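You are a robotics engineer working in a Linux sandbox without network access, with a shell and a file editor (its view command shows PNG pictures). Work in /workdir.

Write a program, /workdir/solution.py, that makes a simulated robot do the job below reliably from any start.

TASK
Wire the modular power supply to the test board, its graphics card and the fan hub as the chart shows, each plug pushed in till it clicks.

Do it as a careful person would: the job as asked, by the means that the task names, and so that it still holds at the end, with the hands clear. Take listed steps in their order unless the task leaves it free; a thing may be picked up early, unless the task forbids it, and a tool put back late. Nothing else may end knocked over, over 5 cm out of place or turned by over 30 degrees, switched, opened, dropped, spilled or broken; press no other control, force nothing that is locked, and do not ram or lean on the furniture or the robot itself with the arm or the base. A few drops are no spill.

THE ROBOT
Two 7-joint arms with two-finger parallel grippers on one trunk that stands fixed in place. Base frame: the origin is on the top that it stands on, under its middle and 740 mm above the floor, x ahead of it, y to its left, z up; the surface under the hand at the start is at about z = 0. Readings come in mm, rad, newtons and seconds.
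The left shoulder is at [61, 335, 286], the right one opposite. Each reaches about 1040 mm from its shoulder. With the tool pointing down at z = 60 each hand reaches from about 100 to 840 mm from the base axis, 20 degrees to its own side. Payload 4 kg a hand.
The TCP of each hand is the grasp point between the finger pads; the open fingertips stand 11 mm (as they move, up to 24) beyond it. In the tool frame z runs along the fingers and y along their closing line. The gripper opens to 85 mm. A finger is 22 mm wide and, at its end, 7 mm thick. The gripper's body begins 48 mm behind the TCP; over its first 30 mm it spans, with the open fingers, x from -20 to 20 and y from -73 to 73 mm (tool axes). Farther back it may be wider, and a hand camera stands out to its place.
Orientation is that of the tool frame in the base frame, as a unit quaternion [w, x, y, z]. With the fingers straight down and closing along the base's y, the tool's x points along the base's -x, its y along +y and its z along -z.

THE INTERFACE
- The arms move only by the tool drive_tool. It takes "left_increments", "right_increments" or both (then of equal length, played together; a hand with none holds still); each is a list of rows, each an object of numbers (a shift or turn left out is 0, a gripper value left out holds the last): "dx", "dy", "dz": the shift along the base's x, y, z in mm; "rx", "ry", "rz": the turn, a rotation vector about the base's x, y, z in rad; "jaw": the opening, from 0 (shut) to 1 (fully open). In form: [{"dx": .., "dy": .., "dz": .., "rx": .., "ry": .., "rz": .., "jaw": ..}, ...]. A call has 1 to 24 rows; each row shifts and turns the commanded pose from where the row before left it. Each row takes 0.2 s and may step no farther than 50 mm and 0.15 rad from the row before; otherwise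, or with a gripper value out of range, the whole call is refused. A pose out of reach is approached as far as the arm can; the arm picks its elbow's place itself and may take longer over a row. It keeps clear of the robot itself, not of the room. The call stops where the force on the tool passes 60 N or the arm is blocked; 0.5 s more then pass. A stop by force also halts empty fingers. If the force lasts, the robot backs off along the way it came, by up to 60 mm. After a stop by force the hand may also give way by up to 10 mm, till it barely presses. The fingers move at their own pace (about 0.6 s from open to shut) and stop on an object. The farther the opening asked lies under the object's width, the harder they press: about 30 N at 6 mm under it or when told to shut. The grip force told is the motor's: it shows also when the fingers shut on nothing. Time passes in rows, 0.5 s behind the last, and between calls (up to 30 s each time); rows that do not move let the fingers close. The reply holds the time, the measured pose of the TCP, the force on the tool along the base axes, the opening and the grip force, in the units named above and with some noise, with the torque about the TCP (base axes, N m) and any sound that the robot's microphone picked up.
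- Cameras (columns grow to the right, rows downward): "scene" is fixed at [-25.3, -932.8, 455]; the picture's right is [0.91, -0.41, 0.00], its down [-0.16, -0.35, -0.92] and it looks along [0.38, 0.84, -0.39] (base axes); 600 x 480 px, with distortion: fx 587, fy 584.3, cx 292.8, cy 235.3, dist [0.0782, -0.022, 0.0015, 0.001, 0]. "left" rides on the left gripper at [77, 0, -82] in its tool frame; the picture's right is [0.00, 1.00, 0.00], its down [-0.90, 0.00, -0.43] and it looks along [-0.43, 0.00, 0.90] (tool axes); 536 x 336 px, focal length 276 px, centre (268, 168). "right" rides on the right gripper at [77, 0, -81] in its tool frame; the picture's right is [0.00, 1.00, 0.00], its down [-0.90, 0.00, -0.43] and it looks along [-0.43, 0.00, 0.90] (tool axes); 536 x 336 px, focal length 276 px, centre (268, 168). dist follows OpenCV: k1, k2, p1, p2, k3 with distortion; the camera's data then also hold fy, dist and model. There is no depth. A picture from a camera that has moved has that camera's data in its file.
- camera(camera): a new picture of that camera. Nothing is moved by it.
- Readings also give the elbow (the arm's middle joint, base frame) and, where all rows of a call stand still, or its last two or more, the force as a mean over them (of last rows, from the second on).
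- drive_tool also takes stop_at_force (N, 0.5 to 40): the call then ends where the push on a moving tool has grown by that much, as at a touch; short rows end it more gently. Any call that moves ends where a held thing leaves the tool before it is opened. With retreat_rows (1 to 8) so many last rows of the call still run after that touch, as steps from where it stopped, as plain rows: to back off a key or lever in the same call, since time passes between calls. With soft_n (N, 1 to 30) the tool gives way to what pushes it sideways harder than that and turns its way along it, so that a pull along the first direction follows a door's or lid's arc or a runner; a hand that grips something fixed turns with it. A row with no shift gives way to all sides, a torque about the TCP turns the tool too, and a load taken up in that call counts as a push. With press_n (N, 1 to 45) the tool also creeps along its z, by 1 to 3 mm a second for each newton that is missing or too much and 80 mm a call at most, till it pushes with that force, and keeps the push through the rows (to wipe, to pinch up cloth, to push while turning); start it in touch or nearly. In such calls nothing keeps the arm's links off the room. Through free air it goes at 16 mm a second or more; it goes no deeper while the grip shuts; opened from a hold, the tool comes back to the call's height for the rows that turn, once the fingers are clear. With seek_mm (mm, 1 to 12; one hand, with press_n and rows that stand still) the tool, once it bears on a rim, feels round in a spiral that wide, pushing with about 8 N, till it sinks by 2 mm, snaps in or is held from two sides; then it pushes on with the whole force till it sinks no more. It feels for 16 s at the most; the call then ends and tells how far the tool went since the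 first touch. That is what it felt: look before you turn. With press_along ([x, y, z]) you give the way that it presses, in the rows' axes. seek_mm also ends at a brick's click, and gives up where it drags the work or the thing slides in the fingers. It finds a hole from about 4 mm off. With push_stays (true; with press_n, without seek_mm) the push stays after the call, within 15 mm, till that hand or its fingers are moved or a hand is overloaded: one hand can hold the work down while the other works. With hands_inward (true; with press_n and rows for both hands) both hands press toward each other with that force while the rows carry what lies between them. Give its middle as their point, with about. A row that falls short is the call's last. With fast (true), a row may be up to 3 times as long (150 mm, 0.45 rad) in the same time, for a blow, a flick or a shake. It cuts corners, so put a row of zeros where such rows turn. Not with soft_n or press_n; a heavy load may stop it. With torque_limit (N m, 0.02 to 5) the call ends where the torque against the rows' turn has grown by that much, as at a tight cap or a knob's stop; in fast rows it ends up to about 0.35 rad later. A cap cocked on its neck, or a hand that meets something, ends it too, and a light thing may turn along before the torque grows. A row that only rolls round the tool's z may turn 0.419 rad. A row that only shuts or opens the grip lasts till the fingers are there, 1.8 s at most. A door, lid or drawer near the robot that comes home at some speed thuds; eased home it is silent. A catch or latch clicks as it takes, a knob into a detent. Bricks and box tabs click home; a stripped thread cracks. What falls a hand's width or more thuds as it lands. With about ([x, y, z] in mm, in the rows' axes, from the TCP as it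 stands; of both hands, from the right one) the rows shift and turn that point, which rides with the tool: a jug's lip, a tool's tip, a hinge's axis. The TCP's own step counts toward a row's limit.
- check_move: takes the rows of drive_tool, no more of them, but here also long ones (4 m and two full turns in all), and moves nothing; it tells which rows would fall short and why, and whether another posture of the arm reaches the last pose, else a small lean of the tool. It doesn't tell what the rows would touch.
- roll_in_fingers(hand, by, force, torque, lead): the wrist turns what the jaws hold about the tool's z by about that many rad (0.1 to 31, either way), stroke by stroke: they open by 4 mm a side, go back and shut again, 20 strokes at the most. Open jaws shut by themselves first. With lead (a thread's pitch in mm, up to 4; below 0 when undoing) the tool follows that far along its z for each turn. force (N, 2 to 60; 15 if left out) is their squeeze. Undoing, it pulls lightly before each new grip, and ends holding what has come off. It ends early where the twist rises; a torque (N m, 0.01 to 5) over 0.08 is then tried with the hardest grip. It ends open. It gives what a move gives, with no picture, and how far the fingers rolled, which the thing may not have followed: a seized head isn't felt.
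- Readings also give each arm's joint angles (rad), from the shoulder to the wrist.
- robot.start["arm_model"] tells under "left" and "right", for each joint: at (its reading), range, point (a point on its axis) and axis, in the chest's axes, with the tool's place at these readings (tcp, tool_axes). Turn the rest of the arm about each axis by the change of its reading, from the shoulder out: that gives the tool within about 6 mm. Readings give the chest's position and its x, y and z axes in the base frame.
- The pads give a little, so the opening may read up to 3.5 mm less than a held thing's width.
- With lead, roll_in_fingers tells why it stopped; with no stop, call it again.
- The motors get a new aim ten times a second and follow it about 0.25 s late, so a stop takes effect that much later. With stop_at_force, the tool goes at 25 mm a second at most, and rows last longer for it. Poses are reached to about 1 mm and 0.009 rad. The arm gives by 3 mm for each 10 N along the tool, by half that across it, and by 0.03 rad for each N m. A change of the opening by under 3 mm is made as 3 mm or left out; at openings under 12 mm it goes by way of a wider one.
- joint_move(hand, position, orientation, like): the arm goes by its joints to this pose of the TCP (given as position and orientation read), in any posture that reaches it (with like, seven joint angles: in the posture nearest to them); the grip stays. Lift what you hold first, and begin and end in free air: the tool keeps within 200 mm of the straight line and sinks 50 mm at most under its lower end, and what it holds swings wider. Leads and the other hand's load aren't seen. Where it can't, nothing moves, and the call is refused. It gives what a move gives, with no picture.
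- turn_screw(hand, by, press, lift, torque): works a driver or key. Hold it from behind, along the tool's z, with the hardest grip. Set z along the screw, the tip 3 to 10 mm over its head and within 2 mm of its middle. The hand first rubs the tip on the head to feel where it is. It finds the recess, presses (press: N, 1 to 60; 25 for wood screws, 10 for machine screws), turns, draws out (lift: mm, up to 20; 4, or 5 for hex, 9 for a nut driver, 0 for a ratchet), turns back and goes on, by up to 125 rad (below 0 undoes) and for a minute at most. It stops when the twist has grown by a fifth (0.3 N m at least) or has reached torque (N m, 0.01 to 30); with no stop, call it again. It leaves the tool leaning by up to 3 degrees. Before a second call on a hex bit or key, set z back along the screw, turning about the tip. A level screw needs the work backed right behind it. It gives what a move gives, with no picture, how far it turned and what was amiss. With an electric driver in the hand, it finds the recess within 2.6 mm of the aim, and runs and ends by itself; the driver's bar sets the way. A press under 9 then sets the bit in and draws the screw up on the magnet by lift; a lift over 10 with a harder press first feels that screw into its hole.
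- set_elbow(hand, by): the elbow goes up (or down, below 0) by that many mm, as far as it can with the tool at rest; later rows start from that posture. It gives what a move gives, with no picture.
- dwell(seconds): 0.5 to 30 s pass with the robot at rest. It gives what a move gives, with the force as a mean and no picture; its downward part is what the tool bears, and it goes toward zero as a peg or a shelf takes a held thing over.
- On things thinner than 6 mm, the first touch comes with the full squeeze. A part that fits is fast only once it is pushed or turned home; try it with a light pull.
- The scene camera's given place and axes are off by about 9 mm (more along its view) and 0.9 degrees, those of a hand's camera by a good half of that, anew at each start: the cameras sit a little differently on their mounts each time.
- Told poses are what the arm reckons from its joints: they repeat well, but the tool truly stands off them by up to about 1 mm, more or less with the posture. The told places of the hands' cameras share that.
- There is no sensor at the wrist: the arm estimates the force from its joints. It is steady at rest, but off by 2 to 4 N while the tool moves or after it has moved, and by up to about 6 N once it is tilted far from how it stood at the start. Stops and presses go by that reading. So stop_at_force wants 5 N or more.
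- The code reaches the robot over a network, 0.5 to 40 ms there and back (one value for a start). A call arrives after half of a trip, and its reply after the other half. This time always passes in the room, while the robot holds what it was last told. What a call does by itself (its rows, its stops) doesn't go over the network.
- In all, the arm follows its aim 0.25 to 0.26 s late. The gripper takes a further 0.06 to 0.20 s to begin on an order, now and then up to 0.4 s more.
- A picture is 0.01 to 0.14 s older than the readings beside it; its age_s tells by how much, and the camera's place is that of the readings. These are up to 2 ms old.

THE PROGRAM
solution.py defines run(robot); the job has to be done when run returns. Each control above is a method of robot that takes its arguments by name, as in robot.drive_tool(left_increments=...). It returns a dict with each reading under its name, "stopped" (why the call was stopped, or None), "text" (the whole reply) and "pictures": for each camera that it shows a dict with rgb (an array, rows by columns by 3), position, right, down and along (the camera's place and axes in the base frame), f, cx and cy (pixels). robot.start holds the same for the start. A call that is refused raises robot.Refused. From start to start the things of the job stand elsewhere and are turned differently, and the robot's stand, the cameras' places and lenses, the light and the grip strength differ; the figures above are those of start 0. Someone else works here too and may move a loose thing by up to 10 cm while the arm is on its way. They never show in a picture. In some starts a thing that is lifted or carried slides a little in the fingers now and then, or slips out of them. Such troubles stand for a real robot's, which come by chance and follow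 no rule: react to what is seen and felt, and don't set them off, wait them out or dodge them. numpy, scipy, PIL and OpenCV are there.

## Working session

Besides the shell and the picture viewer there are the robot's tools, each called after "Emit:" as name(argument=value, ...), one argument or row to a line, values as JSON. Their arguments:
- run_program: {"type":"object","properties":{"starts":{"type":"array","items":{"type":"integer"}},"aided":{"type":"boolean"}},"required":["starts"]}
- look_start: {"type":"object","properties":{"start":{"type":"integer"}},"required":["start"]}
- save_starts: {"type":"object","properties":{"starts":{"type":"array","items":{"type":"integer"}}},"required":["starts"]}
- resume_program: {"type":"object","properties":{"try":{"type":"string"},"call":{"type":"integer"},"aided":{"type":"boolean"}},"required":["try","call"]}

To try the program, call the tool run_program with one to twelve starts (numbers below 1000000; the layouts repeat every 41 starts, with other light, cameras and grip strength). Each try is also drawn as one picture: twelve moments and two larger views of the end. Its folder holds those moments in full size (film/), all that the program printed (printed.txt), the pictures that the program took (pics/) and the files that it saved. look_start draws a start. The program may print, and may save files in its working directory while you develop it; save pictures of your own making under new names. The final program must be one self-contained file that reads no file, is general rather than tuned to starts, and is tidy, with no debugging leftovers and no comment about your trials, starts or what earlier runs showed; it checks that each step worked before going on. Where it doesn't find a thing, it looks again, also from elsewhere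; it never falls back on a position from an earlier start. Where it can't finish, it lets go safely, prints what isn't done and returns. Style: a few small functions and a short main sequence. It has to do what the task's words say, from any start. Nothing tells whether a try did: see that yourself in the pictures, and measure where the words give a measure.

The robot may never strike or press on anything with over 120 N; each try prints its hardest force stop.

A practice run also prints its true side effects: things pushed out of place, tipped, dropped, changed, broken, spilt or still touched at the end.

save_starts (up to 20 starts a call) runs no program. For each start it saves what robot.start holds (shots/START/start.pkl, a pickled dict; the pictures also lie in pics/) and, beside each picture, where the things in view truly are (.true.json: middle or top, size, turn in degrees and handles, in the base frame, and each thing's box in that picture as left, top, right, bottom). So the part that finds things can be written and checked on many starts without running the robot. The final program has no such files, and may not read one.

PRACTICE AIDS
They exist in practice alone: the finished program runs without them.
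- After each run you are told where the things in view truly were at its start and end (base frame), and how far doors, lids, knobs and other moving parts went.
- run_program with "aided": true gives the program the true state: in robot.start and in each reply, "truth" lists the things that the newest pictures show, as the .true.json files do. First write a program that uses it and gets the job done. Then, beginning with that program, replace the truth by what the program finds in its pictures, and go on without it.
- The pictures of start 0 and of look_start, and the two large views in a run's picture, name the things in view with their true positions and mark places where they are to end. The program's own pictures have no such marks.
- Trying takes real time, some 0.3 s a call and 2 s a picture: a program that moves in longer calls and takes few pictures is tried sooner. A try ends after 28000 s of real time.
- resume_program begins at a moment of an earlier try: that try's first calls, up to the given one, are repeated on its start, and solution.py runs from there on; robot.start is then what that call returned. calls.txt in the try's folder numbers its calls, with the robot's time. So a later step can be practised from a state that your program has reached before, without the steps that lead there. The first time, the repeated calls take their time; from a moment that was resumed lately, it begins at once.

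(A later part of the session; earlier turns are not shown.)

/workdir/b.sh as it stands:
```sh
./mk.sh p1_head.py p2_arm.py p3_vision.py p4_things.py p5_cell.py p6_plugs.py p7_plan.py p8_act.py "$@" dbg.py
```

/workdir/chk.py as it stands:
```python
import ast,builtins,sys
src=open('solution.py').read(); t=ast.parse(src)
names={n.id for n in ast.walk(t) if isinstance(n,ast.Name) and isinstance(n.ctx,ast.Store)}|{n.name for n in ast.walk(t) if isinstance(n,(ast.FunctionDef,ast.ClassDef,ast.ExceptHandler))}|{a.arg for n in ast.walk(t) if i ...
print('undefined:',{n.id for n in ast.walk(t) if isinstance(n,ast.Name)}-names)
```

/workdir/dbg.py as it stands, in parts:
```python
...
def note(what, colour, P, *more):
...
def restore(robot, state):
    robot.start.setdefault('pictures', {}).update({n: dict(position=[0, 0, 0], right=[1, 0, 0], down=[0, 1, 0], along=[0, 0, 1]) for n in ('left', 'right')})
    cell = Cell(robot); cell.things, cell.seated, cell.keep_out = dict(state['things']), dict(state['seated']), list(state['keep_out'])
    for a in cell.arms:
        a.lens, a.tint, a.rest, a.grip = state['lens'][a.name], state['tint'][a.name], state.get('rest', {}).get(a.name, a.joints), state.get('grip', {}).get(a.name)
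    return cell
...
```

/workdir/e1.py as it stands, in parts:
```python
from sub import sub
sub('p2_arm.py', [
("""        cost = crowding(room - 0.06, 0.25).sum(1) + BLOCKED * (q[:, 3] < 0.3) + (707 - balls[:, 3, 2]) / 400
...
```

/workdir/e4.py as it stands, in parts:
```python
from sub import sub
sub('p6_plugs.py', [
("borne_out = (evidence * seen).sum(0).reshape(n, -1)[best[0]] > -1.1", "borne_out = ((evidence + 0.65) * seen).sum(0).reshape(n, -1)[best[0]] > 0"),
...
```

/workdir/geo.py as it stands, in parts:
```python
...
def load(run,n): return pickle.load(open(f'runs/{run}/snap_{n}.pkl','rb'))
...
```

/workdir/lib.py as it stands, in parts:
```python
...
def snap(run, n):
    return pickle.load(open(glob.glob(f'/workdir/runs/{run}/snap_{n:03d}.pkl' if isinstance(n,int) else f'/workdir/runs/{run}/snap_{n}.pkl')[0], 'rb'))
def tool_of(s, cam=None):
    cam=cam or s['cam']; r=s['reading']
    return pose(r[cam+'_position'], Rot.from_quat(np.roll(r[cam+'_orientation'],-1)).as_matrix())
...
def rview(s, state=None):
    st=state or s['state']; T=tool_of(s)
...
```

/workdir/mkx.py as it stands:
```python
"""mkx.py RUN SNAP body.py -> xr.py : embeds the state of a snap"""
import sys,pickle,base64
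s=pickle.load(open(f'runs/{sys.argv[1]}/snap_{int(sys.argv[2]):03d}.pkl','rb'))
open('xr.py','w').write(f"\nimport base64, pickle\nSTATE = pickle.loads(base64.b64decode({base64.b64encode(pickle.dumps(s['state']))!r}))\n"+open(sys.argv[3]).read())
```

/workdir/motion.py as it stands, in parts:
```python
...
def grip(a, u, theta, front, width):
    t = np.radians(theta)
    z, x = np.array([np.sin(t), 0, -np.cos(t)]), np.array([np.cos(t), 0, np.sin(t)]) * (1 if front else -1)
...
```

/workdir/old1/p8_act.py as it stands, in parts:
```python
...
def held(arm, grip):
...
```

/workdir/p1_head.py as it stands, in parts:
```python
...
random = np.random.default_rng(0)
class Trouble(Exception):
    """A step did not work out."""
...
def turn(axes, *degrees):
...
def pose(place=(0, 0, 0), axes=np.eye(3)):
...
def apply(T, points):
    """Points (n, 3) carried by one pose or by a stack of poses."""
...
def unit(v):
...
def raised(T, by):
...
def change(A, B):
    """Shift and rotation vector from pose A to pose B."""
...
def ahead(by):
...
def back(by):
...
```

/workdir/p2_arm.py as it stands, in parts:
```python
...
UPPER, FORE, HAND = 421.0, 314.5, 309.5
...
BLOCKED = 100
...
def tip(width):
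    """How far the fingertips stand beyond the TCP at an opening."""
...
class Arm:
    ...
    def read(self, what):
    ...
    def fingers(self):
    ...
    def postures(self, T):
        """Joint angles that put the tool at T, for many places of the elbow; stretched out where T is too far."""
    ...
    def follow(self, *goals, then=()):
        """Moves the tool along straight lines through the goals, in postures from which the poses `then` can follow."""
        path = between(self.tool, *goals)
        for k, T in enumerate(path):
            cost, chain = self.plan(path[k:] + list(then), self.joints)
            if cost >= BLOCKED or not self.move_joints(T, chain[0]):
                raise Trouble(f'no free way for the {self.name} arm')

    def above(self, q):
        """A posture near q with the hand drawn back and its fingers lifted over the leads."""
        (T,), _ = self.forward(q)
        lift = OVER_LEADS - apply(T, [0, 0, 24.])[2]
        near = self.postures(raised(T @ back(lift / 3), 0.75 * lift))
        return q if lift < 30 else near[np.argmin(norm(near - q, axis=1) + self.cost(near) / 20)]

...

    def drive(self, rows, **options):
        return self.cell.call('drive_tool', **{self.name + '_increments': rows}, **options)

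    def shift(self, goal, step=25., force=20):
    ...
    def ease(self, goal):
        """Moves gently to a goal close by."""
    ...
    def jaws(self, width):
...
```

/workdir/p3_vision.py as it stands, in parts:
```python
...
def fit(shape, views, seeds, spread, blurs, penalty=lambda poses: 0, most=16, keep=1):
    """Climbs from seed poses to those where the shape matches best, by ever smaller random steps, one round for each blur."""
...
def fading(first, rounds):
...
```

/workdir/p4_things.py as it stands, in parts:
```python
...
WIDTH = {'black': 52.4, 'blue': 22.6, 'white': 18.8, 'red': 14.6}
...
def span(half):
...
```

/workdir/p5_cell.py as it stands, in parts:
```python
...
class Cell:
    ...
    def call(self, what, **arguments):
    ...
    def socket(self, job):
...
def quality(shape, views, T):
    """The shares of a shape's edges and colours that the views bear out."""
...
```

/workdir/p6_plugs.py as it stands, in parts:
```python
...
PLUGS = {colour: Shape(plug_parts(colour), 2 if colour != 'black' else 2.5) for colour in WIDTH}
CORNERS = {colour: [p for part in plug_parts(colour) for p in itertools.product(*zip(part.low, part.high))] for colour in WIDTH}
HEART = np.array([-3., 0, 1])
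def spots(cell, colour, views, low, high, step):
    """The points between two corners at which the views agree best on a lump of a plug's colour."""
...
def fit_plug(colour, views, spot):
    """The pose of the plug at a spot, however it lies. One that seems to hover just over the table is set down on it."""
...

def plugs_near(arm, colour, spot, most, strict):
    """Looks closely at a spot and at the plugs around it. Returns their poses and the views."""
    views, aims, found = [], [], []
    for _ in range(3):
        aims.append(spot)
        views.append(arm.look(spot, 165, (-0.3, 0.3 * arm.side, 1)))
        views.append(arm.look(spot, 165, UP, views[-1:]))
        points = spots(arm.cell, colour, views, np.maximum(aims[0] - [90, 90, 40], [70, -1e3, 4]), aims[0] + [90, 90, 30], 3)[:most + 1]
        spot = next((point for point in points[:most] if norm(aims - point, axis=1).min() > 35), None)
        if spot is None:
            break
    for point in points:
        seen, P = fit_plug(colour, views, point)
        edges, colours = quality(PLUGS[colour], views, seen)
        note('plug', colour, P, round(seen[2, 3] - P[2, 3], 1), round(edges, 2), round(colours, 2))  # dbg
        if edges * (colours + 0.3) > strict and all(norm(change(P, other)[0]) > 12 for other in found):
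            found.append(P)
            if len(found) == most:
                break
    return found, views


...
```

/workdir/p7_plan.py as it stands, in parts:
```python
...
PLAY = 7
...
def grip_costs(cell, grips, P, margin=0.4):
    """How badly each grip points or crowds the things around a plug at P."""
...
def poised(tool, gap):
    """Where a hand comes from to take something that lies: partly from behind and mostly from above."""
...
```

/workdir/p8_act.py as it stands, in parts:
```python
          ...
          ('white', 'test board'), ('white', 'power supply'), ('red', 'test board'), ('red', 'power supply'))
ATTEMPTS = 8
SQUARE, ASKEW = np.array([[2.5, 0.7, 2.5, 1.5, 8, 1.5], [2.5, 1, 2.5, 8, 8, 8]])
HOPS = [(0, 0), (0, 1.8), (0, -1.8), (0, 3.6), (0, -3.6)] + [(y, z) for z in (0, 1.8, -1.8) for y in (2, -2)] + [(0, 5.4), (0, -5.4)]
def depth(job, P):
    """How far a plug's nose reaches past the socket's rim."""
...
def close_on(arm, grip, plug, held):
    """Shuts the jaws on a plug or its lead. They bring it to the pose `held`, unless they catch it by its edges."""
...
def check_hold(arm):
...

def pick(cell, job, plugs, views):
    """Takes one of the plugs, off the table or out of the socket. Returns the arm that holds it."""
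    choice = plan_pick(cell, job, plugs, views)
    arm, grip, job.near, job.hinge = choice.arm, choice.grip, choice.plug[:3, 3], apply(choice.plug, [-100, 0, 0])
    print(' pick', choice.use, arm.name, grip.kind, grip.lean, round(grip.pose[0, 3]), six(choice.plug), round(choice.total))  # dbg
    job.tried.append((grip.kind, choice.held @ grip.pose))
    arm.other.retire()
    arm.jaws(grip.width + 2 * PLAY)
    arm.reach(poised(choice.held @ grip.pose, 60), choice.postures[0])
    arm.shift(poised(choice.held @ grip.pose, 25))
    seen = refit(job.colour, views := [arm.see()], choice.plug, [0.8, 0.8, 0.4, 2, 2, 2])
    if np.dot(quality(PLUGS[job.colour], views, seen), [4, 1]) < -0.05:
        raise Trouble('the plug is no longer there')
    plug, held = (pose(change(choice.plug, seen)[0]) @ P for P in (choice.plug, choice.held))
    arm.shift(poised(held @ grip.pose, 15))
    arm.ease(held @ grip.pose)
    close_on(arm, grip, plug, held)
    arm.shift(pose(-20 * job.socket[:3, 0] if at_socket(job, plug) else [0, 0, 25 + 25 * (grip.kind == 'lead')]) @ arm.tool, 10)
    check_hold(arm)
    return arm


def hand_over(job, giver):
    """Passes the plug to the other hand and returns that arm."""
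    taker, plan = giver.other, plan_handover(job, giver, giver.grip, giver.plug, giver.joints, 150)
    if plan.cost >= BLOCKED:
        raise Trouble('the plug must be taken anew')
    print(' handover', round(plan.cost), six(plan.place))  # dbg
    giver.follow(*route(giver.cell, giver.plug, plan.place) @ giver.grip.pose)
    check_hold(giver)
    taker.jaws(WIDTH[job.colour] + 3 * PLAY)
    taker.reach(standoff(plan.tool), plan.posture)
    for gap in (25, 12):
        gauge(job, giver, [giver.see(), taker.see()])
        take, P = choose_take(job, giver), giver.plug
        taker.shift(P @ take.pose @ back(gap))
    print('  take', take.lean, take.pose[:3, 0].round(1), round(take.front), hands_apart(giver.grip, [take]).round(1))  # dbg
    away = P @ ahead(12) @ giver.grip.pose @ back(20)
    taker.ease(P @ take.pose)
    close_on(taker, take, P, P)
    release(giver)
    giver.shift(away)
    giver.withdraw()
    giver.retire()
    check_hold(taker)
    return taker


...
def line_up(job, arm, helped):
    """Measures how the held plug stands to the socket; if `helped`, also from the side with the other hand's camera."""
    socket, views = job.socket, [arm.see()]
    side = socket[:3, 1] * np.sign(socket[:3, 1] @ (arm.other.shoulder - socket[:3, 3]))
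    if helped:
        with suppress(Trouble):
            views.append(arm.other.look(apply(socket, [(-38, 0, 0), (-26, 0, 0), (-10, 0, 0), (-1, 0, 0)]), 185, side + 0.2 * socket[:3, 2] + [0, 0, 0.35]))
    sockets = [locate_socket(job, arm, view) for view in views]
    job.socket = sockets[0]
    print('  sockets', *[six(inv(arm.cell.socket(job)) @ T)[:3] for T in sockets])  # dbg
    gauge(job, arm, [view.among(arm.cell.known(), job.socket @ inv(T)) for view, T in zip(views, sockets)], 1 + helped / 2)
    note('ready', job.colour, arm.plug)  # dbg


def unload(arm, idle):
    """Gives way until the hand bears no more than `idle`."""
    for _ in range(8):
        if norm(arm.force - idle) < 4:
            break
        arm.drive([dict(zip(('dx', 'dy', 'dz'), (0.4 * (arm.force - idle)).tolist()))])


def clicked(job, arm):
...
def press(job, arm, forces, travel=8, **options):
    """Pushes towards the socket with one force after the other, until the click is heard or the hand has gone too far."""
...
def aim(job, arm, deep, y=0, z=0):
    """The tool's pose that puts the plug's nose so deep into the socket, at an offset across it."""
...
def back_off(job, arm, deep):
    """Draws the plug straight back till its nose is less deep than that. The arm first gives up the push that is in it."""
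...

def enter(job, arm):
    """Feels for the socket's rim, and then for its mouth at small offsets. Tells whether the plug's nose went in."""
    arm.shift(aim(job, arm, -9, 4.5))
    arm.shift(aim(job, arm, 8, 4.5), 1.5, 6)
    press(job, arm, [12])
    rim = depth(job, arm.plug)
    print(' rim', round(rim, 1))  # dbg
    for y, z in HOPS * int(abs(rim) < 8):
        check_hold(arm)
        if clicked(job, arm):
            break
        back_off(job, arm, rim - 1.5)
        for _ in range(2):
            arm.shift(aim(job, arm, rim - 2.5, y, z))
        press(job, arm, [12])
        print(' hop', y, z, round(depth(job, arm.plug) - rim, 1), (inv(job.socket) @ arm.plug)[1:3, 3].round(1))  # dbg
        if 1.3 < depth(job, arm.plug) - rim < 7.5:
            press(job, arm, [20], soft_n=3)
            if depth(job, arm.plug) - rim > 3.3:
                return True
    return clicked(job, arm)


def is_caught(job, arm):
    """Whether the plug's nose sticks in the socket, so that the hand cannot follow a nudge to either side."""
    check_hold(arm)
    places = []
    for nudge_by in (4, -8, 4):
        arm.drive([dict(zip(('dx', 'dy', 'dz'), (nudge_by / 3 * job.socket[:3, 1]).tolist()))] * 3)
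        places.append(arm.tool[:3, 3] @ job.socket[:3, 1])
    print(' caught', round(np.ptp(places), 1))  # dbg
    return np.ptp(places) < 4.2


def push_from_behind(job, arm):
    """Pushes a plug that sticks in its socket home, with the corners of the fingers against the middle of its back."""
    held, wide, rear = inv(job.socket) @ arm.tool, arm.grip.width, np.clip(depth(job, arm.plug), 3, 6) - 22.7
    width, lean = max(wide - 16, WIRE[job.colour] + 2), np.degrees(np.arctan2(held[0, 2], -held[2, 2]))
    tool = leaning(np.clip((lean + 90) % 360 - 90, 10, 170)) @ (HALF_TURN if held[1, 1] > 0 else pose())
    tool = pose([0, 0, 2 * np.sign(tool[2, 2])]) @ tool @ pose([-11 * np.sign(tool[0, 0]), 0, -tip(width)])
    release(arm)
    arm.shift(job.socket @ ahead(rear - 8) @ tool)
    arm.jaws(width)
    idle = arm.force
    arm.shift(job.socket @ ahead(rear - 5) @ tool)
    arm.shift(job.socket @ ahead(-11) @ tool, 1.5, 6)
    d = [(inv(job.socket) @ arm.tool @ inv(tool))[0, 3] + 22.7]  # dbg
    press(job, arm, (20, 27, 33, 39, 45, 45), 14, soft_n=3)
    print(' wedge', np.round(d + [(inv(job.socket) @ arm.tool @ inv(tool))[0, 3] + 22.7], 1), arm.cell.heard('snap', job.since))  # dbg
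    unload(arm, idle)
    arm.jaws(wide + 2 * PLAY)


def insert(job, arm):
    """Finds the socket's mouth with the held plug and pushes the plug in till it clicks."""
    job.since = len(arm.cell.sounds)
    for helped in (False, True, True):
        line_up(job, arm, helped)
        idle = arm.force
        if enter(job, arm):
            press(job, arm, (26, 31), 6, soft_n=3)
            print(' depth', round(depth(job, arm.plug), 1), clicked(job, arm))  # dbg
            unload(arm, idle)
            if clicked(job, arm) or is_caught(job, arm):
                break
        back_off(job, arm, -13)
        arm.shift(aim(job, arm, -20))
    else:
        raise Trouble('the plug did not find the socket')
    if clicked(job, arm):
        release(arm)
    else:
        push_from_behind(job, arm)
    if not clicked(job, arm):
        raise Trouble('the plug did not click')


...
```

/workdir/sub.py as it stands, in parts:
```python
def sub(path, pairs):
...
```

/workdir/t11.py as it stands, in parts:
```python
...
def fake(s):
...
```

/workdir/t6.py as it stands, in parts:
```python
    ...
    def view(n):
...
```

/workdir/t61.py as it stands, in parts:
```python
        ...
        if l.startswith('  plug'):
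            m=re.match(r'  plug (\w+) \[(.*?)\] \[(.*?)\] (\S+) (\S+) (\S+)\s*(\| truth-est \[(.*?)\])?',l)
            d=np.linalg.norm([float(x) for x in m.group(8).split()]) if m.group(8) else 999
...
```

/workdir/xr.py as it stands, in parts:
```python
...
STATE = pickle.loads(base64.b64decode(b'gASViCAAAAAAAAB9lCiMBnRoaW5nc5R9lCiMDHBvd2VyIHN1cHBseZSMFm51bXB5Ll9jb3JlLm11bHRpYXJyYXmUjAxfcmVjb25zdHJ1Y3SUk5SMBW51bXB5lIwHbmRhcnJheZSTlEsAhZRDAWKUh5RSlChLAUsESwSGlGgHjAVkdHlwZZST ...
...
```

View /workdir/v/a.png

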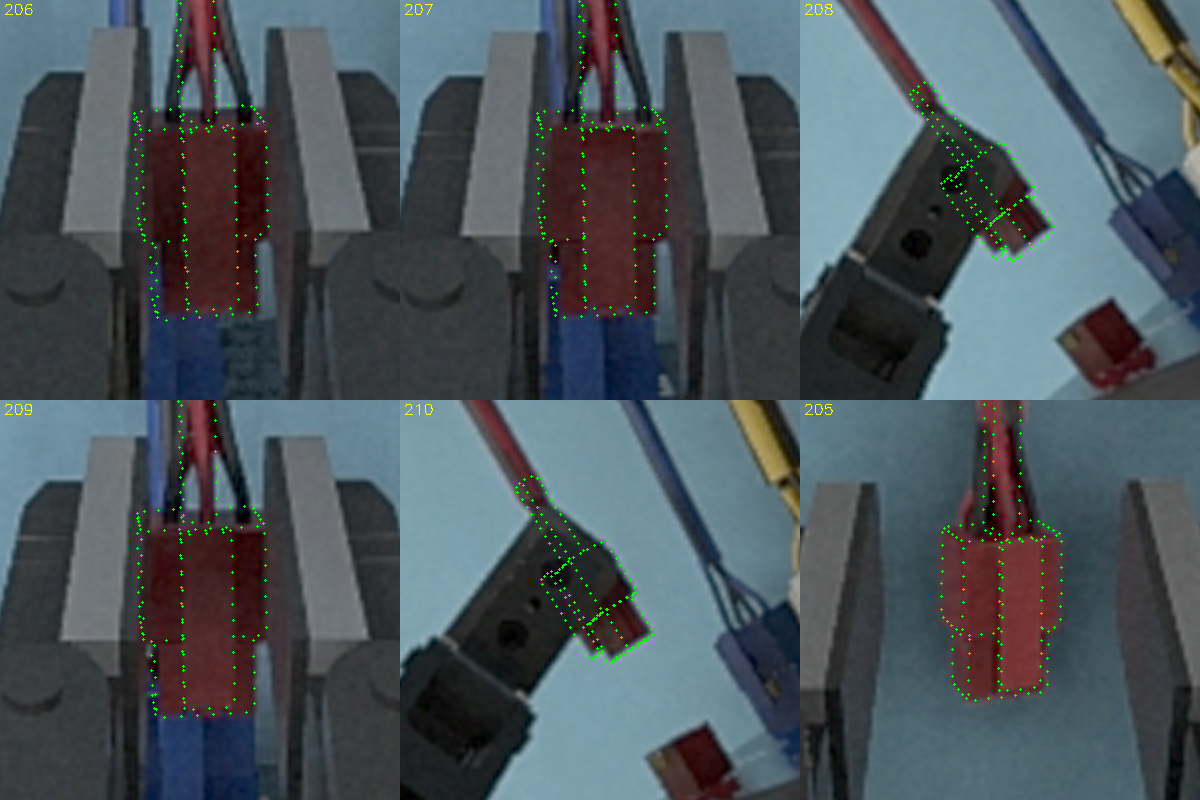

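```bash
cd /workdir; awk '/^ JOB black test board 1/{f=1} /^ JOB blue/{f=0} f' runs/025_start78/log.txt | grep -E "^ JOB|^  plug|^  spot|^ pick|^[a-z]|snap.*" | grep -B1 -E "^ JOB|^  plug|^  spot|^ pick|^[a-z]" | grep -v "^--" | sed -E 's/ +/ /g; s/truth-est//' | cut -c1-125 | head -64
```

```text
 JOB black test board 1
 #205 snap 31 right
 spot black [ 624.8 -227. 18.1] [0 0 0] |  [-298. 120. 11.1] yaw -1.0 tilt 94 z [22.0, 39.0]
 #226 snap 35 right
 plug black [ 634.9 -156.5 31.7] [-157 -64 -20] -0.7 0.15 0.14 |  [ 126.2 -77.1 -290.1] yaw -1.0 tilt 94 z [22.0, 39.0]
 plug black [ 633.3 -199.8 31.5] [-140 -63 -38] -0.8 0.18 0.0 |  [ 92.2 -112.8 -299. ] yaw -1.0 tilt 94 z [22.0, 39.0]
 spot black [ 165.2 -301.5 36.7] [0 0 0] |  [ 7.6 8.5 -10.5] yaw 238.0 tilt 83 z [-1.0, 56.0]
 #236 snap 37 right
 plug black [ 169.4 -305.1 36.3] [-68 8 86] 0.0 0.22 0.31 |  [ -3.1 -10.2 -1.9] yaw 238.0 tilt 83 z [-1.0, 56.0]
 plug black [ 78.9 -300.2 11.4] [ 51 1 -166] 0.6 0.08 0.34 |  [ 67.8 55.1 -34. ] yaw 238.0 tilt 83 z [-1.0, 56.0]
 #243 snap 39 right
 spot black [ 439.6 -225. 12.8] [0 0 0] |  [-112.8 118. 16.4] yaw -1.0 tilt 94 z [22.0, 39.0]
 #252 snap 41 right
 plug black [ 441.2 -209.6 9.1] [ 90 4 179] 2.5 0.3 0.18 |  [ 109.3 -122.9 -32.8] yaw -1.0 tilt 94 z [22.0, 39.0]
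 plug black [ 441.9 -216.7 35.7] [-25 62 66] 0.0 0.15 0.02 |  [ -60.4 -110.5 -103.8] yaw -1.0 tilt 94 z [22.0, 39.0]
 spot black [ 94. -309.5 18. ] [0 0 0] |  [78.8 16.5 8.2] yaw 238.0 tilt 83 z [-1.0, 56.0]
 #262 snap 43 right
 plug black [ 75.1 -314.7 35.9] [-105 -10 134] 0.0 0.02 0.55 |  [-35.4 -56.3 -59.3] yaw 235.0 tilt 83 z [-1.0, 56.0]
 plug black [ 167.7 -301.8 30.5] [-66 8 87] 0.0 0.24 0.25 |  [-0.3 -3.8 -2.2] yaw 235.0 tilt 83 z [-1.0, 56.0]
 #269 snap 45 right
 spot black [626.3 -75.4 24.7] [0 0 0] |  [-299.5 -31.6 4.5] yaw -1.0 tilt 94 z [22.0, 39.0]
 #303 snap 51 right
 spot black [446.9 -52.3 12. ] [0 0 0] |  [-120.1 -54.7 17.2] yaw -1.0 tilt 94 z [22.0, 39.0]
 #314 snap 53 right
 plug black [460.1 -79.9 11.8] [-95 -15 180] -1.1 0.22 0.22 |  [ 52.3 139. -10. ] yaw -1.0 tilt 94 z [22.0, 39.0]
 plug black [371.6 12.1 22.2] [ 53 69 -126] 0.0 0.33 -0.2 |  [-45.3 110.8 42.2] yaw -1.0 tilt 94 z [22.0, 39.0]
 spot black [352.2 133.3 33.2] [0 0 0] |  [ -25.4 -240.3 -4. ] yaw -1.0 tilt 94 z [22.0, 39.0]
 #328 snap 55 left
 plug black [354.4 134.3 37.8] [ 90 -53 -96] 0.0 0.13 0.11 |  [-140.5 -192.4 14.9] yaw -1.0 tilt 94 z [22.0, 39.0]
 plug black [336.7 108.2 26.3] [ 82 1 111] -0.1 0.08 -0.11 |  [-207. 3.2 7.6] yaw -1.0 tilt 94 z [22.0, 39.0]
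black plug, test board: no loose black plug was found
 JOB black test board 2
 #347 snap 59 right
 spot black [ 95.5 -311. 18.8] [0 0 0] |  [77.3 18. 7.4] yaw 235.0 tilt 83 z [-1.0, 56.0]
 #356 snap 61 right
 plug black [ 64.4 -309.9 20. ] [-57 -2 144] -0.0 0.02 0.49 |  [ 49.8 -70.8 -61.7] yaw 235.0 tilt 83 z [-1.0, 56.0]
 plug black [ 167.9 -299.5 39.3] [-67 13 85] 0.0 0.3 0.19 |  [ 4.1 -12.8 -1.9] yaw 235.0 tilt 83 z [-1.0, 56.0]
 pick handover right flat -140 26 [ 167.9 -299.5 39.3 81.9 -40.2 -63.1] 102
 #497 snap 71 right
black plug, test board: the plug did not find the socket
 JOB black test board 3
 #598 snap 75 right
 spot black [ 279.1 -276.8 38.6] [0 0 0] |  [ 2.7 4.8 -12.4] yaw 248.0 tilt 78 z [-1.0, 57.0]
 #607 snap 77 right
 plug black [ 281.6 -276.3 33. ] [-27 8 91] 0.0 0.16 0.17 |  [ 0. -6.2 -1.7] yaw 248.0 tilt 78 z [-1.0, 57.0]
 plug black [ 286.8 -264.3 26.7] [72 0 79] -6.1 -0.02 -0.28 |  [ -2.8 3.4 -12.1] yaw 248.0 tilt 78 z [-1.0, 57.0]
 spot black [ 446.9 -228.5 11. ] [0 0 0] |  [-165.1 -43.5 15.2] yaw 248.0 tilt 78 z [-1.0, 57.0]
 #617 snap 79 right
 plug black [ 444.2 -218.8 16.4] [ -90 -4 -180] 0.0 0.32 0.08 |  [-102.2 126.6 -24.5] yaw -2.0 tilt 95 z [22.0, 39.0]
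 #624 snap 81 right
 spot black [ 95.6 -309.4 14. ] [0 0 0] |  [186.2 37.4 12.2] yaw 248.0 tilt 78 z [-1.0, 57.0]
 #647 snap 85 right
 plug black [ 91.4 -311.3 23.9] [ 9 9 126] -0.3 0.0 0.37 |  [191.6 21.2 -28. ] yaw 248.0 tilt 78 z [-1.0, 57.0]
 plug black [ 65.7 -317.6 41.5] [ 146 16 -104] 0.0 0.01 0.38 |  [-127.8 88.8 -138.5] yaw 248.0 tilt 78 z [-1.0, 57.0]
 spot black [ 486. -159.6 119.2] [0 0 0] |  [-160.2 52.6 -91. ] yaw -2.0 tilt 95 z [22.0, 39.0]
 #668 snap 91 right
 plug black [ 453.7 -192.2 87.9] [136 -6 109] 0.0 0.08 -0.04 |  [159.3 -81.1 -8.4] yaw -2.0 tilt 95 z [22.0, 39.0]
 plug black [ 449.9 -105.5 89.3] [-131 -28 153] 0.0 0.17 -0.13 |  [ 58.5 45.6 127.1] yaw -2.0 tilt 95 z [22.0, 39.0]
 #674 snap 93 right
 spot black [ 92.1 -78.3 101.8] [0 0 0] |  [233.7 -28.7 -73.6] yaw -2.0 tilt 95 z [22.0, 39.0]
 #696 snap 99 right
 plug black [ 64.9 -1.6 121.9] [ 2 3 145] 0.0 0.06 0.71 |  [260.6 48.3 129.9] yaw -2.0 tilt 95 z [22.0, 39.0]
 plug black [182.5 2.3 71.5] [-100 -9 106] 0.0 0.09 -0.03 |  [ 85.7 -93.8 -132.5] yaw -2.0 tilt 95 z [22.0, 39.0]
 spot black [ 625.7 -196.2 19.3] [0 0 0] |  [-299.9 89.2 8.9] yaw -2.0 tilt 95 z [22.0, 39.0]
```

```bash
cd /workdir; cat > t68.py <<'E'
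"""collects close view pairs of loose plugs: ds68.pkl"""
from t11 import *
out=[]
for r in sorted(glob.glob('runs/02[345]*')):
    run=r[5:]
    try: N=pickle.load(open(r+'/notes.pkl','rb'))
    except FileNotFoundError: continue
    for n,col in sorted({(k[0],k[2]) for k in N if k[1]=='plug'}):
        s=snap(run,n); seats=[T[:3,3] for T,_ in s['state']['seated'].values()]
        cam=(tool_of(s)@s['state']['lens'][s['cam']])
        for t in s['truth'] or []:
            if t['name'].startswith(col) and 'plug' in t['name'] and all(norm(np.array(t['centre'])-p)>20 for p in seats):
                l=apply(inv(cam),np.array(t['centre'],float))
                if l[2]<260 and abs(l[0])<80 and abs(l[1])<80:
                    out.append((run,n,col,t))
pickle.dump(out,open('ds68.pkl','wb'))
import collections
flat=lambda t: t['foot_top_z'][1]<18
print(collections.Counter((c,flat(t)) for _,_,c,t in out))
print([(r[2]+r[9:],n,t['foot_top_z']) for r,n,c,t in out if c=='black' and not flat(t)])
E
python3 t68.py
```

```text
Counter({('black', True): 108, ('red', False): 87, ('blue', True): 86, ('white', True): 64, ('red', True): 60, ('white', False): 53, ('black', False): 37, ('blue', False): 4})
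[('310', 29, [-1.0, 56.0]), ('310', 61, [-1.0, 56.0]), ('312', 44, [-2.0, 57.0]), ('325', 37, [13.0, 45.0]), ('325', 44, [13.0, 45.0]), ('410', 48, [-2.0, 45.0]), ('410', 48, [35.0, 99.0]), ('410', 55, [-2.0, 44.0]), ('410', 55, [33.0, 95.0]), ('410', 62, [-2.0, 24.0]), ('410', 124, [19.0, 57.0]), ('417', 35, [-2.0, 35.0]), ('417', 52, [-2.0, 59.0]), ('417', 64, [-2.0, 59.0]), ('417', 70, [-2.0, 59.0]), ('417', 74, [-2.0, 59.0]), ('417', 89, [-2.0, 59.0]), ('417', 93, [-2.0, 59.0]), ('417', 101, [-2.0, 58.0]), ('417', 113, [-2.0, 58.0]), ('417', 120, [-2.0, 56.0]), ('420', 52, [-2.0, 57.0]), ('421', 46, [-1.0, 20.0]), ('49', 51, [75.0, 135.0]), ('49', 69, [75.0, 135.0]), ('49', 79, [75.0, 135.0]), ('49', 81, [75.0, 135.0]), ('550', 68, [-2.0, 43.0]), ('550', 75, [-2.0, 43.0]), ('550', 82, [-2.0, 32.0]), ('553', 28, [4.0, 18.0]), ('578', 37, [-1.0, 56.0]), ('578', 43, [-1.0, 56.0]), ('578', 61, [-1.0, 56.0]), ('578', 77, [-1.0, 57.0]), ('578', 113, [-1.0, 57.0]), ('578', 185, [-1.0, 57.0])]
```

```bash
cd /workdir; cat > t69.py <<'E'
from t11 import *
D=pickle.load(open('ds68.pkl','rb'))
flat=lambda t: t['foot_top_z'][1]<18
col=sys.argv[1]; want=sys.argv[2]=='flat'; every=int(sys.argv[3])
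if len(sys.argv)>4: exec(open(sys.argv[4]).read())
res=[]; t0=time.time()
for run,n,c,t in [d for d in D if d[2]==col and flat(d[3])==want][::every]:
    cell=fake(snap(run,n)); views=[rview(snap(run,k)) for k in (n-1,n)]; ctr=np.array(t['centre'],float)
    pts=spots(cell,col,views,np.maximum(ctr-[60,60,40],[70,-1e3,4]),ctr+[60,60,40],3)
    ds=[norm(p-ctr) for p in pts]
    if not ds or min(ds)>30: res.append(f'{run[2]}{run[9:]}/{n}:nospot'); continue
    k=int(np.argmin(ds)); seen,P=fit_plug(col,views,pts[k]); e,cc=quality(PLUGS[col],views,seen)
    res.append(f"{run[2]}{run[9:]}/{n}:#{k} s{ds[k]:.0f} e{norm(apply(P,[-8.8,0,1.8])-ctr):.0f} q{e*(cc+.3):.2f}")
print(' | '.join(res), round(time.time()-t0))
E
python3 t69.py black odd 1
```

```text
310/29:#0 s12 e2 q0.26 | 310/61:#0 s16 e2 q0.14 | 312/44:#0 s11 e1 q0.16 | 325/37:#0 s6 e1 q0.29 | 325/44:#0 s5 e1 q0.31 | 410/48:#0 s6 e2 q0.28 | 410/48:#5 s26 e35 q0.00 | 410/55:#0 s6 e4 q0.27 | 410/55:#5 s9 e2 q0.02 | 410/62:#0 s5 e3 q0.25 | 410/124:#0 s24 e29 q0.02 | 417/35:#0 s11 e2 q0.29 | 417/52:#0 s20 e13 q0.12 | 417/64:#0 s16 e2 q0.20 | 417/70:#0 s17 e6 q0.13 | 417/74:#0 s22 e22 q0.10 | 417/89:#0 s17 e1 q0.20 | 417/93:#0 s17 e5 q0.09 | 417/101:#0 s17 e5 q0.20 | 417/113:#0 s18 e3 q0.25 | 417/120:#0 s12 e1 q0.33 | 420/52:#0 s21 e13 q0.12 | 421/46:#0 s8 e1 q0.42 | 49/51:#1 s17 e6 q0.11 | 49/69:#1 s18 e15 q0.08 | 49/79:#0 s18 e8 q0.09 | 49/81:#1 s17 e4 q0.11 | 550/68:#0 s8 e2 q0.31 | 550/75:#0 s8 e2 q0.31 | 550/82:#0 s6 e1 q0.39 | 553/28:#0 s8 e1 q0.35 | 578/37:#0 s13 e14 q0.15 | 578/43:#0 s23 e19 q0.07 | 578/61:#0 s19 e14 q0.14 | 578/77:#0 s17 e8 q0.05 | 578/113:#0 s16 e6 q0.09 | 578/185:#0 s17 e9 q0.06 100
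```

```bash
cd /workdir; cat > v1.py <<'E'
def fit_plug(colour, views, spot):
    shape, n = PLUGS[colour], 2000
    axes = np.concatenate([Rot.random(n // 2, random).as_matrix(), turn('ZYX', *(random.normal(size=(3, n // 2)) * [[500], [10], [20]]))])
    seeds = pose(spot + random.normal(size=(n, 3)) * 2, axes) @ pose(random.normal(size=(n, 1)) * [0, WIDTH[colour] / 5, 0] - HEART)
    height = lambda poses: apply(poses, CORNERS[colour])[..., 2].min(-1)
    sunk = lambda poses: 4 * np.minimum(height(poses) + 0.5, 0) ** 2
    spread = [1, WIDTH[colour] / 20, 1, 4, 4, 2 + 30 / WIDTH[colour]]
    best = fit(shape, views, seeds, spread, fading(2.2, 10), sunk, most=40, keep=4)[0][0]
    flips = [pose([-3.5 * (end > 0), slide * WIDTH[colour], 0], turn('xz', roll, end)) for roll in (0, 90, 180, 270) for end in (0, 180) for slide in (-0.2, 0, 0.2)]
    P = fit(shape, views, best @ flips, spread, fading(1.2, 14), sunk, most=24, keep=8)[0][0]
    sight = np.mean([view.camera[:3, 3] for view in views], 0) - P[:3, 3]
    return P, pose(-sight / sight[2] * height(P) * (height(P) < 3)) @ P
E
python3 t69.py black odd 1 v1.py
```

```text
310/29:#0 s12 e2 q0.26 | 310/61:#0 s16 e3 q0.22 | 312/44:#0 s11 e1 q0.27 | 325/37:#0 s6 e1 q0.29 | 325/44:#0 s5 e1 q0.31 | 410/48:#0 s6 e2 q0.28 | 410/48:#5 s26 e35 q-0.02 | 410/55:#0 s6 e4 q0.27 | 410/55:#5 s9 e41 q-0.04 | 410/62:#0 s5 e3 q0.24 | 410/124:#0 s24 e29 q0.01 | 417/35:#0 s11 e2 q0.29 | 417/52:#0 s20 e1 q0.22 | 417/64:#0 s16 e2 q0.23 | 417/70:#0 s17 e1 q0.24 | 417/74:#0 s22 e22 q0.10 | 417/89:#0 s17 e1 q0.20 | 417/93:#0 s17 e1 q0.21 | 417/101:#0 s17 e1 q0.29 | 417/113:#0 s18 e1 q0.24 | 417/120:#0 s12 e5 q0.21 | 420/52:#0 s21 e16 q0.10 | 421/46:#0 s8 e1 q0.43 | 49/51:#1 s17 e1 q0.23 | 49/69:#1 s18 e16 q0.13 | 49/79:#0 s18 e7 q0.11 | 49/81:#1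 s17 e2 q0.21 | 550/68:#0 s8 e2 q0.31 | 550/75:#0 s8 e2 q0.31 | 550/82:#0 s6 e1 q0.39 | 553/28:#0 s8 e0 q0.34 | 578/37:#0 s13 e4 q0.24 | 578/43:#0 s23 e16 q0.11 | 578/61:#0 s19 e6 q0.15 | 578/77:#0 s17 e6 q0.11 | 578/113:#0 s16 e3 q0.13 | 578/185:#0 s17 e0 q0.17 127
```

```bash
cd /workdir; sed -i 's/^    sunk = lambda poses: 4.*/&\n    seeds[:, 2, 3] -= np.minimum(height(seeds), 0)/' v1.py; (python3 t69.py black odd 1 v1.py > o1.txt &  (python3 t69.py red odd 4; python3 t69.py red odd 4 v1.py) > o2.txt; wait); sleep 20; cat o1.txt o2.txt
```

```text
310/29:#0 s12 e2 q0.26 | 310/61:#0 s16 e3 q0.22 | 312/44:#0 s11 e1 q0.27 | 325/37:#0 s6 e1 q0.29 | 325/44:#0 s5 e1 q0.31 | 410/48:#0 s6 e2 q0.28 | 410/48:#5 s26 e35 q-0.02 | 410/55:#0 s6 e4 q0.27 | 410/55:#5 s9 e41 q-0.04 | 410/62:#0 s5 e3 q0.24 | 410/124:#0 s24 e22 q0.01 | 417/35:#0 s11 e2 q0.29 | 417/52:#0 s20 e1 q0.22 | 417/64:#0 s16 e2 q0.23 | 417/70:#0 s17 e1 q0.24 | 417/74:#0 s22 e6 q0.13 | 417/89:#0 s17 e1 q0.20 | 417/93:#0 s17 e1 q0.21 | 417/101:#0 s17 e1 q0.29 | 417/113:#0 s18 e2 q0.24 | 417/120:#0 s12 e1 q0.33 | 420/52:#0 s21 e1 q0.14 | 421/46:#0 s8 e1 q0.42 | 49/51:#1 s17 e1 q0.23 | 49/69:#1 s18 e16 q0.13 | 49/79:#0 s18 e7 q0.11 | 49/81:#1 s17 e2 q0.21 | 550/68:#0 s8 e2 q0.31 | 550/75:#0 s8 e2 q0.31 | 550/82:#0 s6 e1 q0.39 | 553/28:#0 s8 e0 q0.34 | 578/37:#0 s13 e1 q0.24 | 578/43:#0 s23 e16 q0.11 | 578/61:#0 s19 e6 q0.15 | 578/77:#0 s17 e1 q0.15 | 578/113:#0 s16 e13 q0.08 | 578/185:#0 s17 e0 q0.18 131
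40/107:#0 s5 e1 q0.42 | 412/127:#0 s5 e1 q0.45 | 420/235:#0 s4 e4 q0.30 | 421/148:#0 s5 e0 q0.43 | 425/184:#0 s5 e1 q0.39 | 43/110:#0 s5 e0 q0.35 | 43/170:#0 s4 e1 q0.38 | 437/128:#0 s16 e5 q0.20 | 438/167:nospot | 49/233:#0 s5 e1 q0.41 | 544/91:#0 s6 e1 q0.39 | 550/195:#0 s5 e3 q0.41 | 553/133:#0 s5 e1 q0.43 | 561/109:#0 s6 e2 q0.41 | 561/143:#0 s1 e9 q0.14 | 561/157:#0 s7 e14 q0.19 | 561/181:#0 s3 e3 q0.13 | 561/219:nospot | 561/270:#0 s6 e5 q0.18 | 566/190:#0 s4 e2 q0.33 | 566/241:#0 s5 e0 q0.39 | 579/116:#0 s7 e1 q0.29 42
40/107:#0 s5 e1 q0.43 | 412/127:#0 s5 e1 q0.45 | 420/235:#0 s4 e4 q0.30 | 421/148:#0 s5 e0 q0.43 | 425/184:#0 s5 e0 q0.39 | 43/110:#0 s5 e0 q0.37 | 43/170:#0 s4 e1 q0.37 | 437/128:#0 s16 e4 q0.23 | 438/167:nospot | 49/233:#0 s5 e1 q0.41 | 544/91:#0 s6 e1 q0.39 | 550/195:#0 s5 e3 q0.41 | 553/133:#0 s5 e1 q0.43 | 561/109:#0 s6 e2 q0.41 | 561/143:#0 s1 e9 q0.14 | 561/157:#0 s7 e9 q0.18 | 561/181:#0 s3 e4 q0.13 | 561/219:nospot | 561/270:#0 s6 e7 q0.18 | 566/190:#0 s4 e2 q0.33 | 566/241:#0 s5 e0 q0.39 | 579/116:#0 s7 e1 q0.29 48
```

```bash
cd /workdir; cat > ed.py <<'E'
from sub import sub
sub('p6_plugs.py', [(("def fit_plug(", "def plugs_near("), '''def fit_plug(colour, views, spot):
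    """The pose of the plug at a spot, however it lies. One that seems to hover just over the table is set down on it."""
    shape, wide, n = PLUGS[colour], WIDTH[colour], 2000
    axes = np.concatenate([Rot.random(n // 2, random).as_matrix(), turn('ZYX', *(random.normal(size=(3, n // 2)) * [[500], [10], [20]]))])
    seeds = pose(spot + random.normal(size=(n, 3)) * 2, axes) @ pose(random.normal(size=(n, 1)) * [0, wide / 5, 0] - HEART)
    height = lambda poses: apply(poses, CORNERS[colour])[..., 2].min(-1)
    sunk = lambda poses: 4 * np.minimum(height(poses) + 0.5, 0) ** 2
    seeds[:, 2, 3] -= np.minimum(height(seeds), 0)
    spread = [1, wide / 20, 1, 4, 4, 2 + 30 / wide]
    best = fit(shape, views, seeds, spread, fading(2.2, 10), sunk, most=40, keep=4)[0][0]
    flips = [pose([-3.5 * (end > 0), y, 0], turn('xz', roll, end)) for roll in (0, 90, 180, 270) for end in (0, 180) for y in (-wide / 5, 0, wide / 5)]
    P = fit(shape, views, best @ flips, spread, fading(1.2, 14), sunk, most=24, keep=8)[0][0]
    sight = np.mean([view.camera[:3, 3] for view in views], 0) - P[:3, 3]
    return P, pose(-sight / sight[2] * height(P) * (height(P) < 3)) @ P


''')])
sub('p2_arm.py', [
("""        near = self.postures(raised(T @ back(lift / 3), 0.75 * lift))
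""", """        T = raised(T @ back(lift / 3), 0.75 * lift)
        wrist = apply(T, [0, 0, -HAND]) - self.shoulder
        near = self.postures(pose(unit(wrist) * min(0, 700 - norm(wrist))) @ T)
"""),
("""        raise Trouble(f'no free way for the {self.name} arm')

    def reach(""", """        return [None]

    def reach("""),
("""    def drive(self, rows, **options):
        return self.cell.call('drive_tool', **{self.name + '_increments': rows}, **options)
""", """    def drive(self, rows, **options):
        return self.cell.call('drive_tool', **{self.name + '_increments': rows}, **options)
"""),
])
E
sed -n 1,30p sub.py
```

```text
def sub(path, pairs):
    s=open(path).read()
    for a,b in pairs:
        if isinstance(a,tuple):
            i=s.index(a[0]); j=s.index(a[1],i) if a[1] else len(s); s=s[:i]+b+s[j:]
        else:
            assert a in s,(path,a); s=s.replace(a,b)
    open(path,'w').write(s)
```

```bash
cd /workdir; python3 - <<'E'
s=open('ed.py').read()
i=s.index('''("""        raise Trouble(f'no free way for the {self.name} arm')\n\n    def reach(''')
s=s[:i]+'''("""    def shift(self, goal, step=25., force=20):""", """    def jog(self, move, n, **options):
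        self.drive([dict(zip(('dx', 'dy', 'dz'), (move / n).tolist()))] * n, **options)

    def shift(self, goal, step=25., force=20):"""),
(("    def ease(self, goal):", "    def jaws("), """    def ease(self, goal):
        \\"\\"\\"Moves gently to a goal close by. Tells whether the tool got there.\\"\\"\\"
        for force in (8, 14):
            if not self.shift(goal, 3, force)['stopped']:
                break
        return norm(change(self.tool, goal)[0]) < 3

"""),
])
'''
open('ed.py','w').write(s)
E
cat >> ed.py <<'E'
sub('p8_act.py', [
("ATTEMPTS = 8", "ATTEMPTS = 10"),
("def pick(cell, job, plugs, views):", '''def slip_in(arm, grip, held):
    """Comes at a lying plug from before its nose, parting the leads beside it with the fingers. Tells whether the hand got there."""
    rear = apply(grip.pose, [(x, 0, tip(grip.width) - z) for x in span(11) for z in (0, 16)])[:, 0].min()
    before = held @ ahead(14 - rear)
    if grip.kind == 'lead' or abs(held[2, 0]) > 0.3 or grip_costs(arm.cell, [grip], before, -1)[0] >= BLOCKED:
        return False
    tool = before @ grip.pose @ back(tip(0) - tip(grip.width) + 0.5)
    arm.shift(poised(held @ grip.pose, 25))
    arm.jaws(2)
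    arm.shift(poised(tool, 22))
    if not arm.ease(tool):
        return False
    arm.jaws(grip.width + 2 * PLAY)
    return arm.ease(held @ grip.pose)


def pick(cell, job, plugs, views):'''),
("""    arm.ease(held @ grip.pose)
    close_on(""", """    if not (arm.ease(held @ grip.pose) or slip_in(arm, grip, held)):
        raise Trouble('something is in the way of the fingers')
    close_on("""),
("""    taker.ease(P @ take.pose)
""", """    if not taker.ease(P @ take.pose):
        raise Trouble('something is in the way of the fingers')
"""),
("""    note('ready', job.colour, arm.plug)  # dbg
""", """    note('ready', job.colour, arm.plug)  # dbg
    if grip_costs(arm.cell, [arm.grip], job.socket @ ahead(-3), -5)[0] >= BLOCKED:
        raise Trouble('the plug has turned in the fingers')
"""),
("""        arm.drive([dict(zip(('dx', 'dy', 'dz'), (0.4 * (arm.force - idle)).tolist()))])
""", """        arm.jog(0.4 * (arm.force - idle), 1)
"""),
("""        arm.drive([dict(zip(('dx', 'dy', 'dz'), (nudge_by / 3 * job.socket[:3, 1]).tolist()))] * 3)
""", """        arm.jog(nudge_by * job.socket[:3, 1], 3)
"""),
(("def enter(job, arm):", "def is_caught("), '''def feel_rim(job, arm, y):
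    """The depth at which the plug meets the socket's rim, at an offset across it."""
    back_off(job, arm, -7)
    arm.shift(aim(job, arm, -9, y))
    arm.shift(aim(job, arm, 8, y), 1.5, 6)
    press(job, arm, [12])
    print(' rim', round(depth(job, arm.plug), 1))  # dbg
    return depth(job, arm.plug)


def enter(job, arm):
    """Feels for the socket's mouth at small offsets. Returns the tool's pose from which the plug's nose went in, or None."""
    rim = feel_rim(job, arm, 4.2)
    if abs(rim) > 2.8 and not clicked(job, arm):
        rim = min(rim, feel_rim(job, arm, -4.2), key=abs)
    for y, z in HOPS * int(abs(rim) < 8):
        check_hold(arm)
        if clicked(job, arm):
            break
        back_off(job, arm, rim - 1.5)
        for _ in range(2):
            arm.shift(aim(job, arm, rim - 2.5, y, z))
        entry = arm.tool
        press(job, arm, [12])
        print(' hop', y, z, round(depth(job, arm.plug) - rim, 1), (inv(job.socket) @ arm.plug)[1:3, 3].round(1))  # dbg
        if 1.3 < depth(job, arm.plug) - rim < 7.5:
            press(job, arm, [20], soft_n=3)
            if depth(job, arm.plug) - rim > 3.3:
                return entry
    return arm.tool if clicked(job, arm) else None


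def push_home(job, arm, entry):
    """Pushes harder. Where that tilts the plug, so that the hand drifts from where it entered, the plug is steered straight again."""
    axis, _, across = job.socket[:3, :3].T
    deep, drift = depth(job, arm.plug), lambda: change(entry, arm.tool)[0] @ across
    press(job, arm, [26], soft_n=3)
    tilt = np.sign(drift()) * (abs(drift()) > 2)
    for force in (26, 26, 26, 31) if tilt else [31]:
        if clicked(job, arm) or depth(job, arm.plug) > deep + 6:
            break
        if tilt * drift() > 0:
            print(' steer', round(drift(), 1))  # dbg
            arm.jog(-3 * tilt * across, 6, press_n=5, press_along=axis.tolist())
        press(job, arm, [force])


'''),
("""        if enter(job, arm):
            press(job, arm, (26, 31), 6, soft_n=3)
""", """        if (entry := enter(job, arm)) is not None:
            push_home(job, arm, entry)
"""),
("""    else:
        push_from_behind(job, arm)
""", """    else:
        press(job, arm, [15])
        unload(arm, idle)
        push_from_behind(job, arm)
"""),
])
E
python3 ed.py; ./b.sh; python3 chk.py; grep -n "ease(" p*.py
```

```text
undefined: set()
p2_arm.py:229:    def ease(self, goal):
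p8_act.py:31:def release(arm):
p8_act.py:57:    if not arm.ease(tool):
p8_act.py:60:    return arm.ease(held @ grip.pose)
p8_act.py:78:    if not (arm.ease(held @ grip.pose) or slip_in(arm, grip, held)):
p8_act.py:102:    if not taker.ease(P @ take.pose):
p8_act.py:105:    release(giver)
p8_act.py:231:    release(arm)
p8_act.py:261:        release(arm)
p8_act.py:291:                    release(arm)
```

```bash
cd /workdir; cat > mky.py <<'E'
import sys,pickle
import numpy as np
run,n,side,z,kind=sys.argv[1],int(sys.argv[2]),sys.argv[3],float(sys.argv[4]),sys.argv[5]
k=[k for k in pickle.load(open(f'runs/{run}/notes.pkl','rb')) if k[0]==n and k[1]=='refit'][0]
open('y1.py','w').write(f'''
def run(robot):
    cell = restore(robot, STATE); arm = cell.{side}; held = np.array({k[3].tolist()})
    width = WIDTH['{k[2]}'] - 2.8 * ('{kind}' == 'nose')
    tool = arm.tool; tool[2, 3] = {z}
    grip = Record(pose=inv(held) @ tool, width=width, kind='{kind}')
    print('slip', slip_in(arm, grip, held), arm.tool[:3, 3].round(1), tool[:3, 3].round(1))
    cell.robot.camera(camera=arm.name)
    print('jaws', arm.jaws(width - 12))
    arm.shift(raised(arm.tool, 40), 10)
    cell.robot.camera(camera=arm.name)
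''')
E
python3 mky.py 025_start50 142 left 26.2 nose; python3 mkx.py 025_start50 142 y1.py; ./b.sh xr.py; python3 chk.py
```

```text
undefined: set()
```

Emit:
resume_program(
  try="025_start50",
  call=955,
  aided=true,
)

```text
start 50: the program ran to its end; ended at 1923 s after 10 calls; force stops 0; side effects: wire cpu plug b is still touched; picture: runs/030_start50/film.png
truly, at the start (base frame, mm): twenty-four-pin power lead middle [195.0, -414.0, 6.0]; black twenty-four-pin plug middle [259.0, -333.0, 7.0], turned -63.0 degrees; black twenty-four-pin plug middle [298.0, -410.0, 7.0], turned -63.0 degrees; eight-pin power lead middle [120.0, 172.0, 6.0]; white eight-pin plug middle [227.0, 219.0, 8.0], turned -79.0 degrees; six-pin power lead middle [252.0, 222.0, 4.0]; red six-pin plug middle [341.0, 285.0, 7.0], turned -67.0 degrees; red six-pin plug middle [361.0, 239.0, 7.0], turned -68.0 degrees; four-pin power lead middle [330.0, -517.0, 3.0]; blue four-pin plug middle [421.0, -487.0, 7.0], turned -88.0 degrees; blue four-pin plug middle [423.0, -541.0, 7.0], turned -88.0 degrees; wiring chart middle [517.0, 139.0, 133.0], turned -94.0 degrees
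truly, at the end (base frame, mm): twenty-four-pin power lead middle [249.0, -113.0, 90.0]; black twenty-four-pin plug middle [297.0, -57.0, 42.0], turned 180.0 degrees; black twenty-four-pin plug middle [318.0, -157.0, 33.0], turned -91.0 degrees; eight-pin power lead middle [121.0, 174.0, 17.0]; white eight-pin plug middle [227.0, 219.0, 8.0], turned -79.0 degrees; white eight-pin plug middle [237.0, 171.0, 46.0], turned -80.0 degrees; six-pin power lead middle [249.0, 222.0, 4.0]; red six-pin plug middle [355.0, 238.0, 7.0], turned -72.0 degrees; four-pin power lead middle [198.0, -191.0, 43.0]; blue four-pin plug middle [319.0, -233.0, 31.0], turned -90.0 degrees; blue four-pin plug middle [179.0, -193.0, 36.0], turned -90.0 degrees; wiring chart middle [517.0, 139.0, 133.0], turned -94.0 degrees
0 ok; 0 pops; slip True [266.  174.5  26.4] [266.1; jaws 16.0
```

```bash
cd /workdir; python3 mky.py 025_start44 120 left 25.3 body; python3 mkx.py 025_start44 120 y1.py; ./b.sh xr.py; python3 chk.py
```

```text
undefined: set()
```

Emit:
resume_program(
  try="025_start44",
  call=896,
  aided=true,
)

```text
start 44: the program ran to its end; ended at 1799 s after 10 calls; force stops 0; side effects: none; picture: runs/031_start44/film.png
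truly, at the start (base frame, mm): twenty-four-pin power lead middle [353.0, -325.0, 6.0]; black twenty-four-pin plug middle [426.0, -252.0, 7.0], turned -70.0 degrees; black twenty-four-pin plug middle [456.0, -333.0, 7.0], turned -70.0 degrees; eight-pin power lead middle [250.0, 298.0, 4.0]; white eight-pin plug middle [363.0, 329.0, 7.0], turned -88.0 degrees; white eight-pin plug middle [365.0, 277.0, 7.0], turned -88.0 degrees; six-pin power lead middle [210.0, 410.0, 4.0]; red six-pin plug middle [312.0, 449.0, 7.0], turned -82.0 degrees; red six-pin plug middle [319.0, 400.0, 7.0], turned -82.0 degrees; four-pin power lead middle [190.0, -412.0, 3.0]; blue four-pin plug middle [265.0, -353.0, 7.0], turned -68.0 degrees; blue four-pin plug middle [285.0, -403.0, 7.0], turned -68.0 degrees; wiring chart middle [572.0, 221.0, 133.0], turned -88.0 degrees
truly, at the end (base frame, mm): twenty-four-pin power lead middle [303.0, 11.0, 76.0]; black twenty-four-pin plug middle [369.0, -57.0, 32.0], turned -90.0 degrees; black twenty-four-pin plug middle [347.0, 43.0, 42.0], turned 180.0 degrees; eight-pin power lead middle [332.0, 61.0, 98.0]; white eight-pin plug middle [413.0, 167.0, 42.0], turned -90.0 degrees; six-pin power lead middle [269.0, -41.0, 72.0]; red six-pin plug middle [273.0, -86.0, 11.0], turned -172.0 degrees; four-pin power lead middle [249.0, -89.0, 42.0]; blue four-pin plug middle [369.0, -133.0, 32.0], turned -90.0 degrees; blue four-pin plug middle [229.0, -93.0, 36.0], turned -90.0 degrees
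0 ok; 0 pops; slip True [ 278.3 -133.1   24.7] [ 2; jaws 3.2
```

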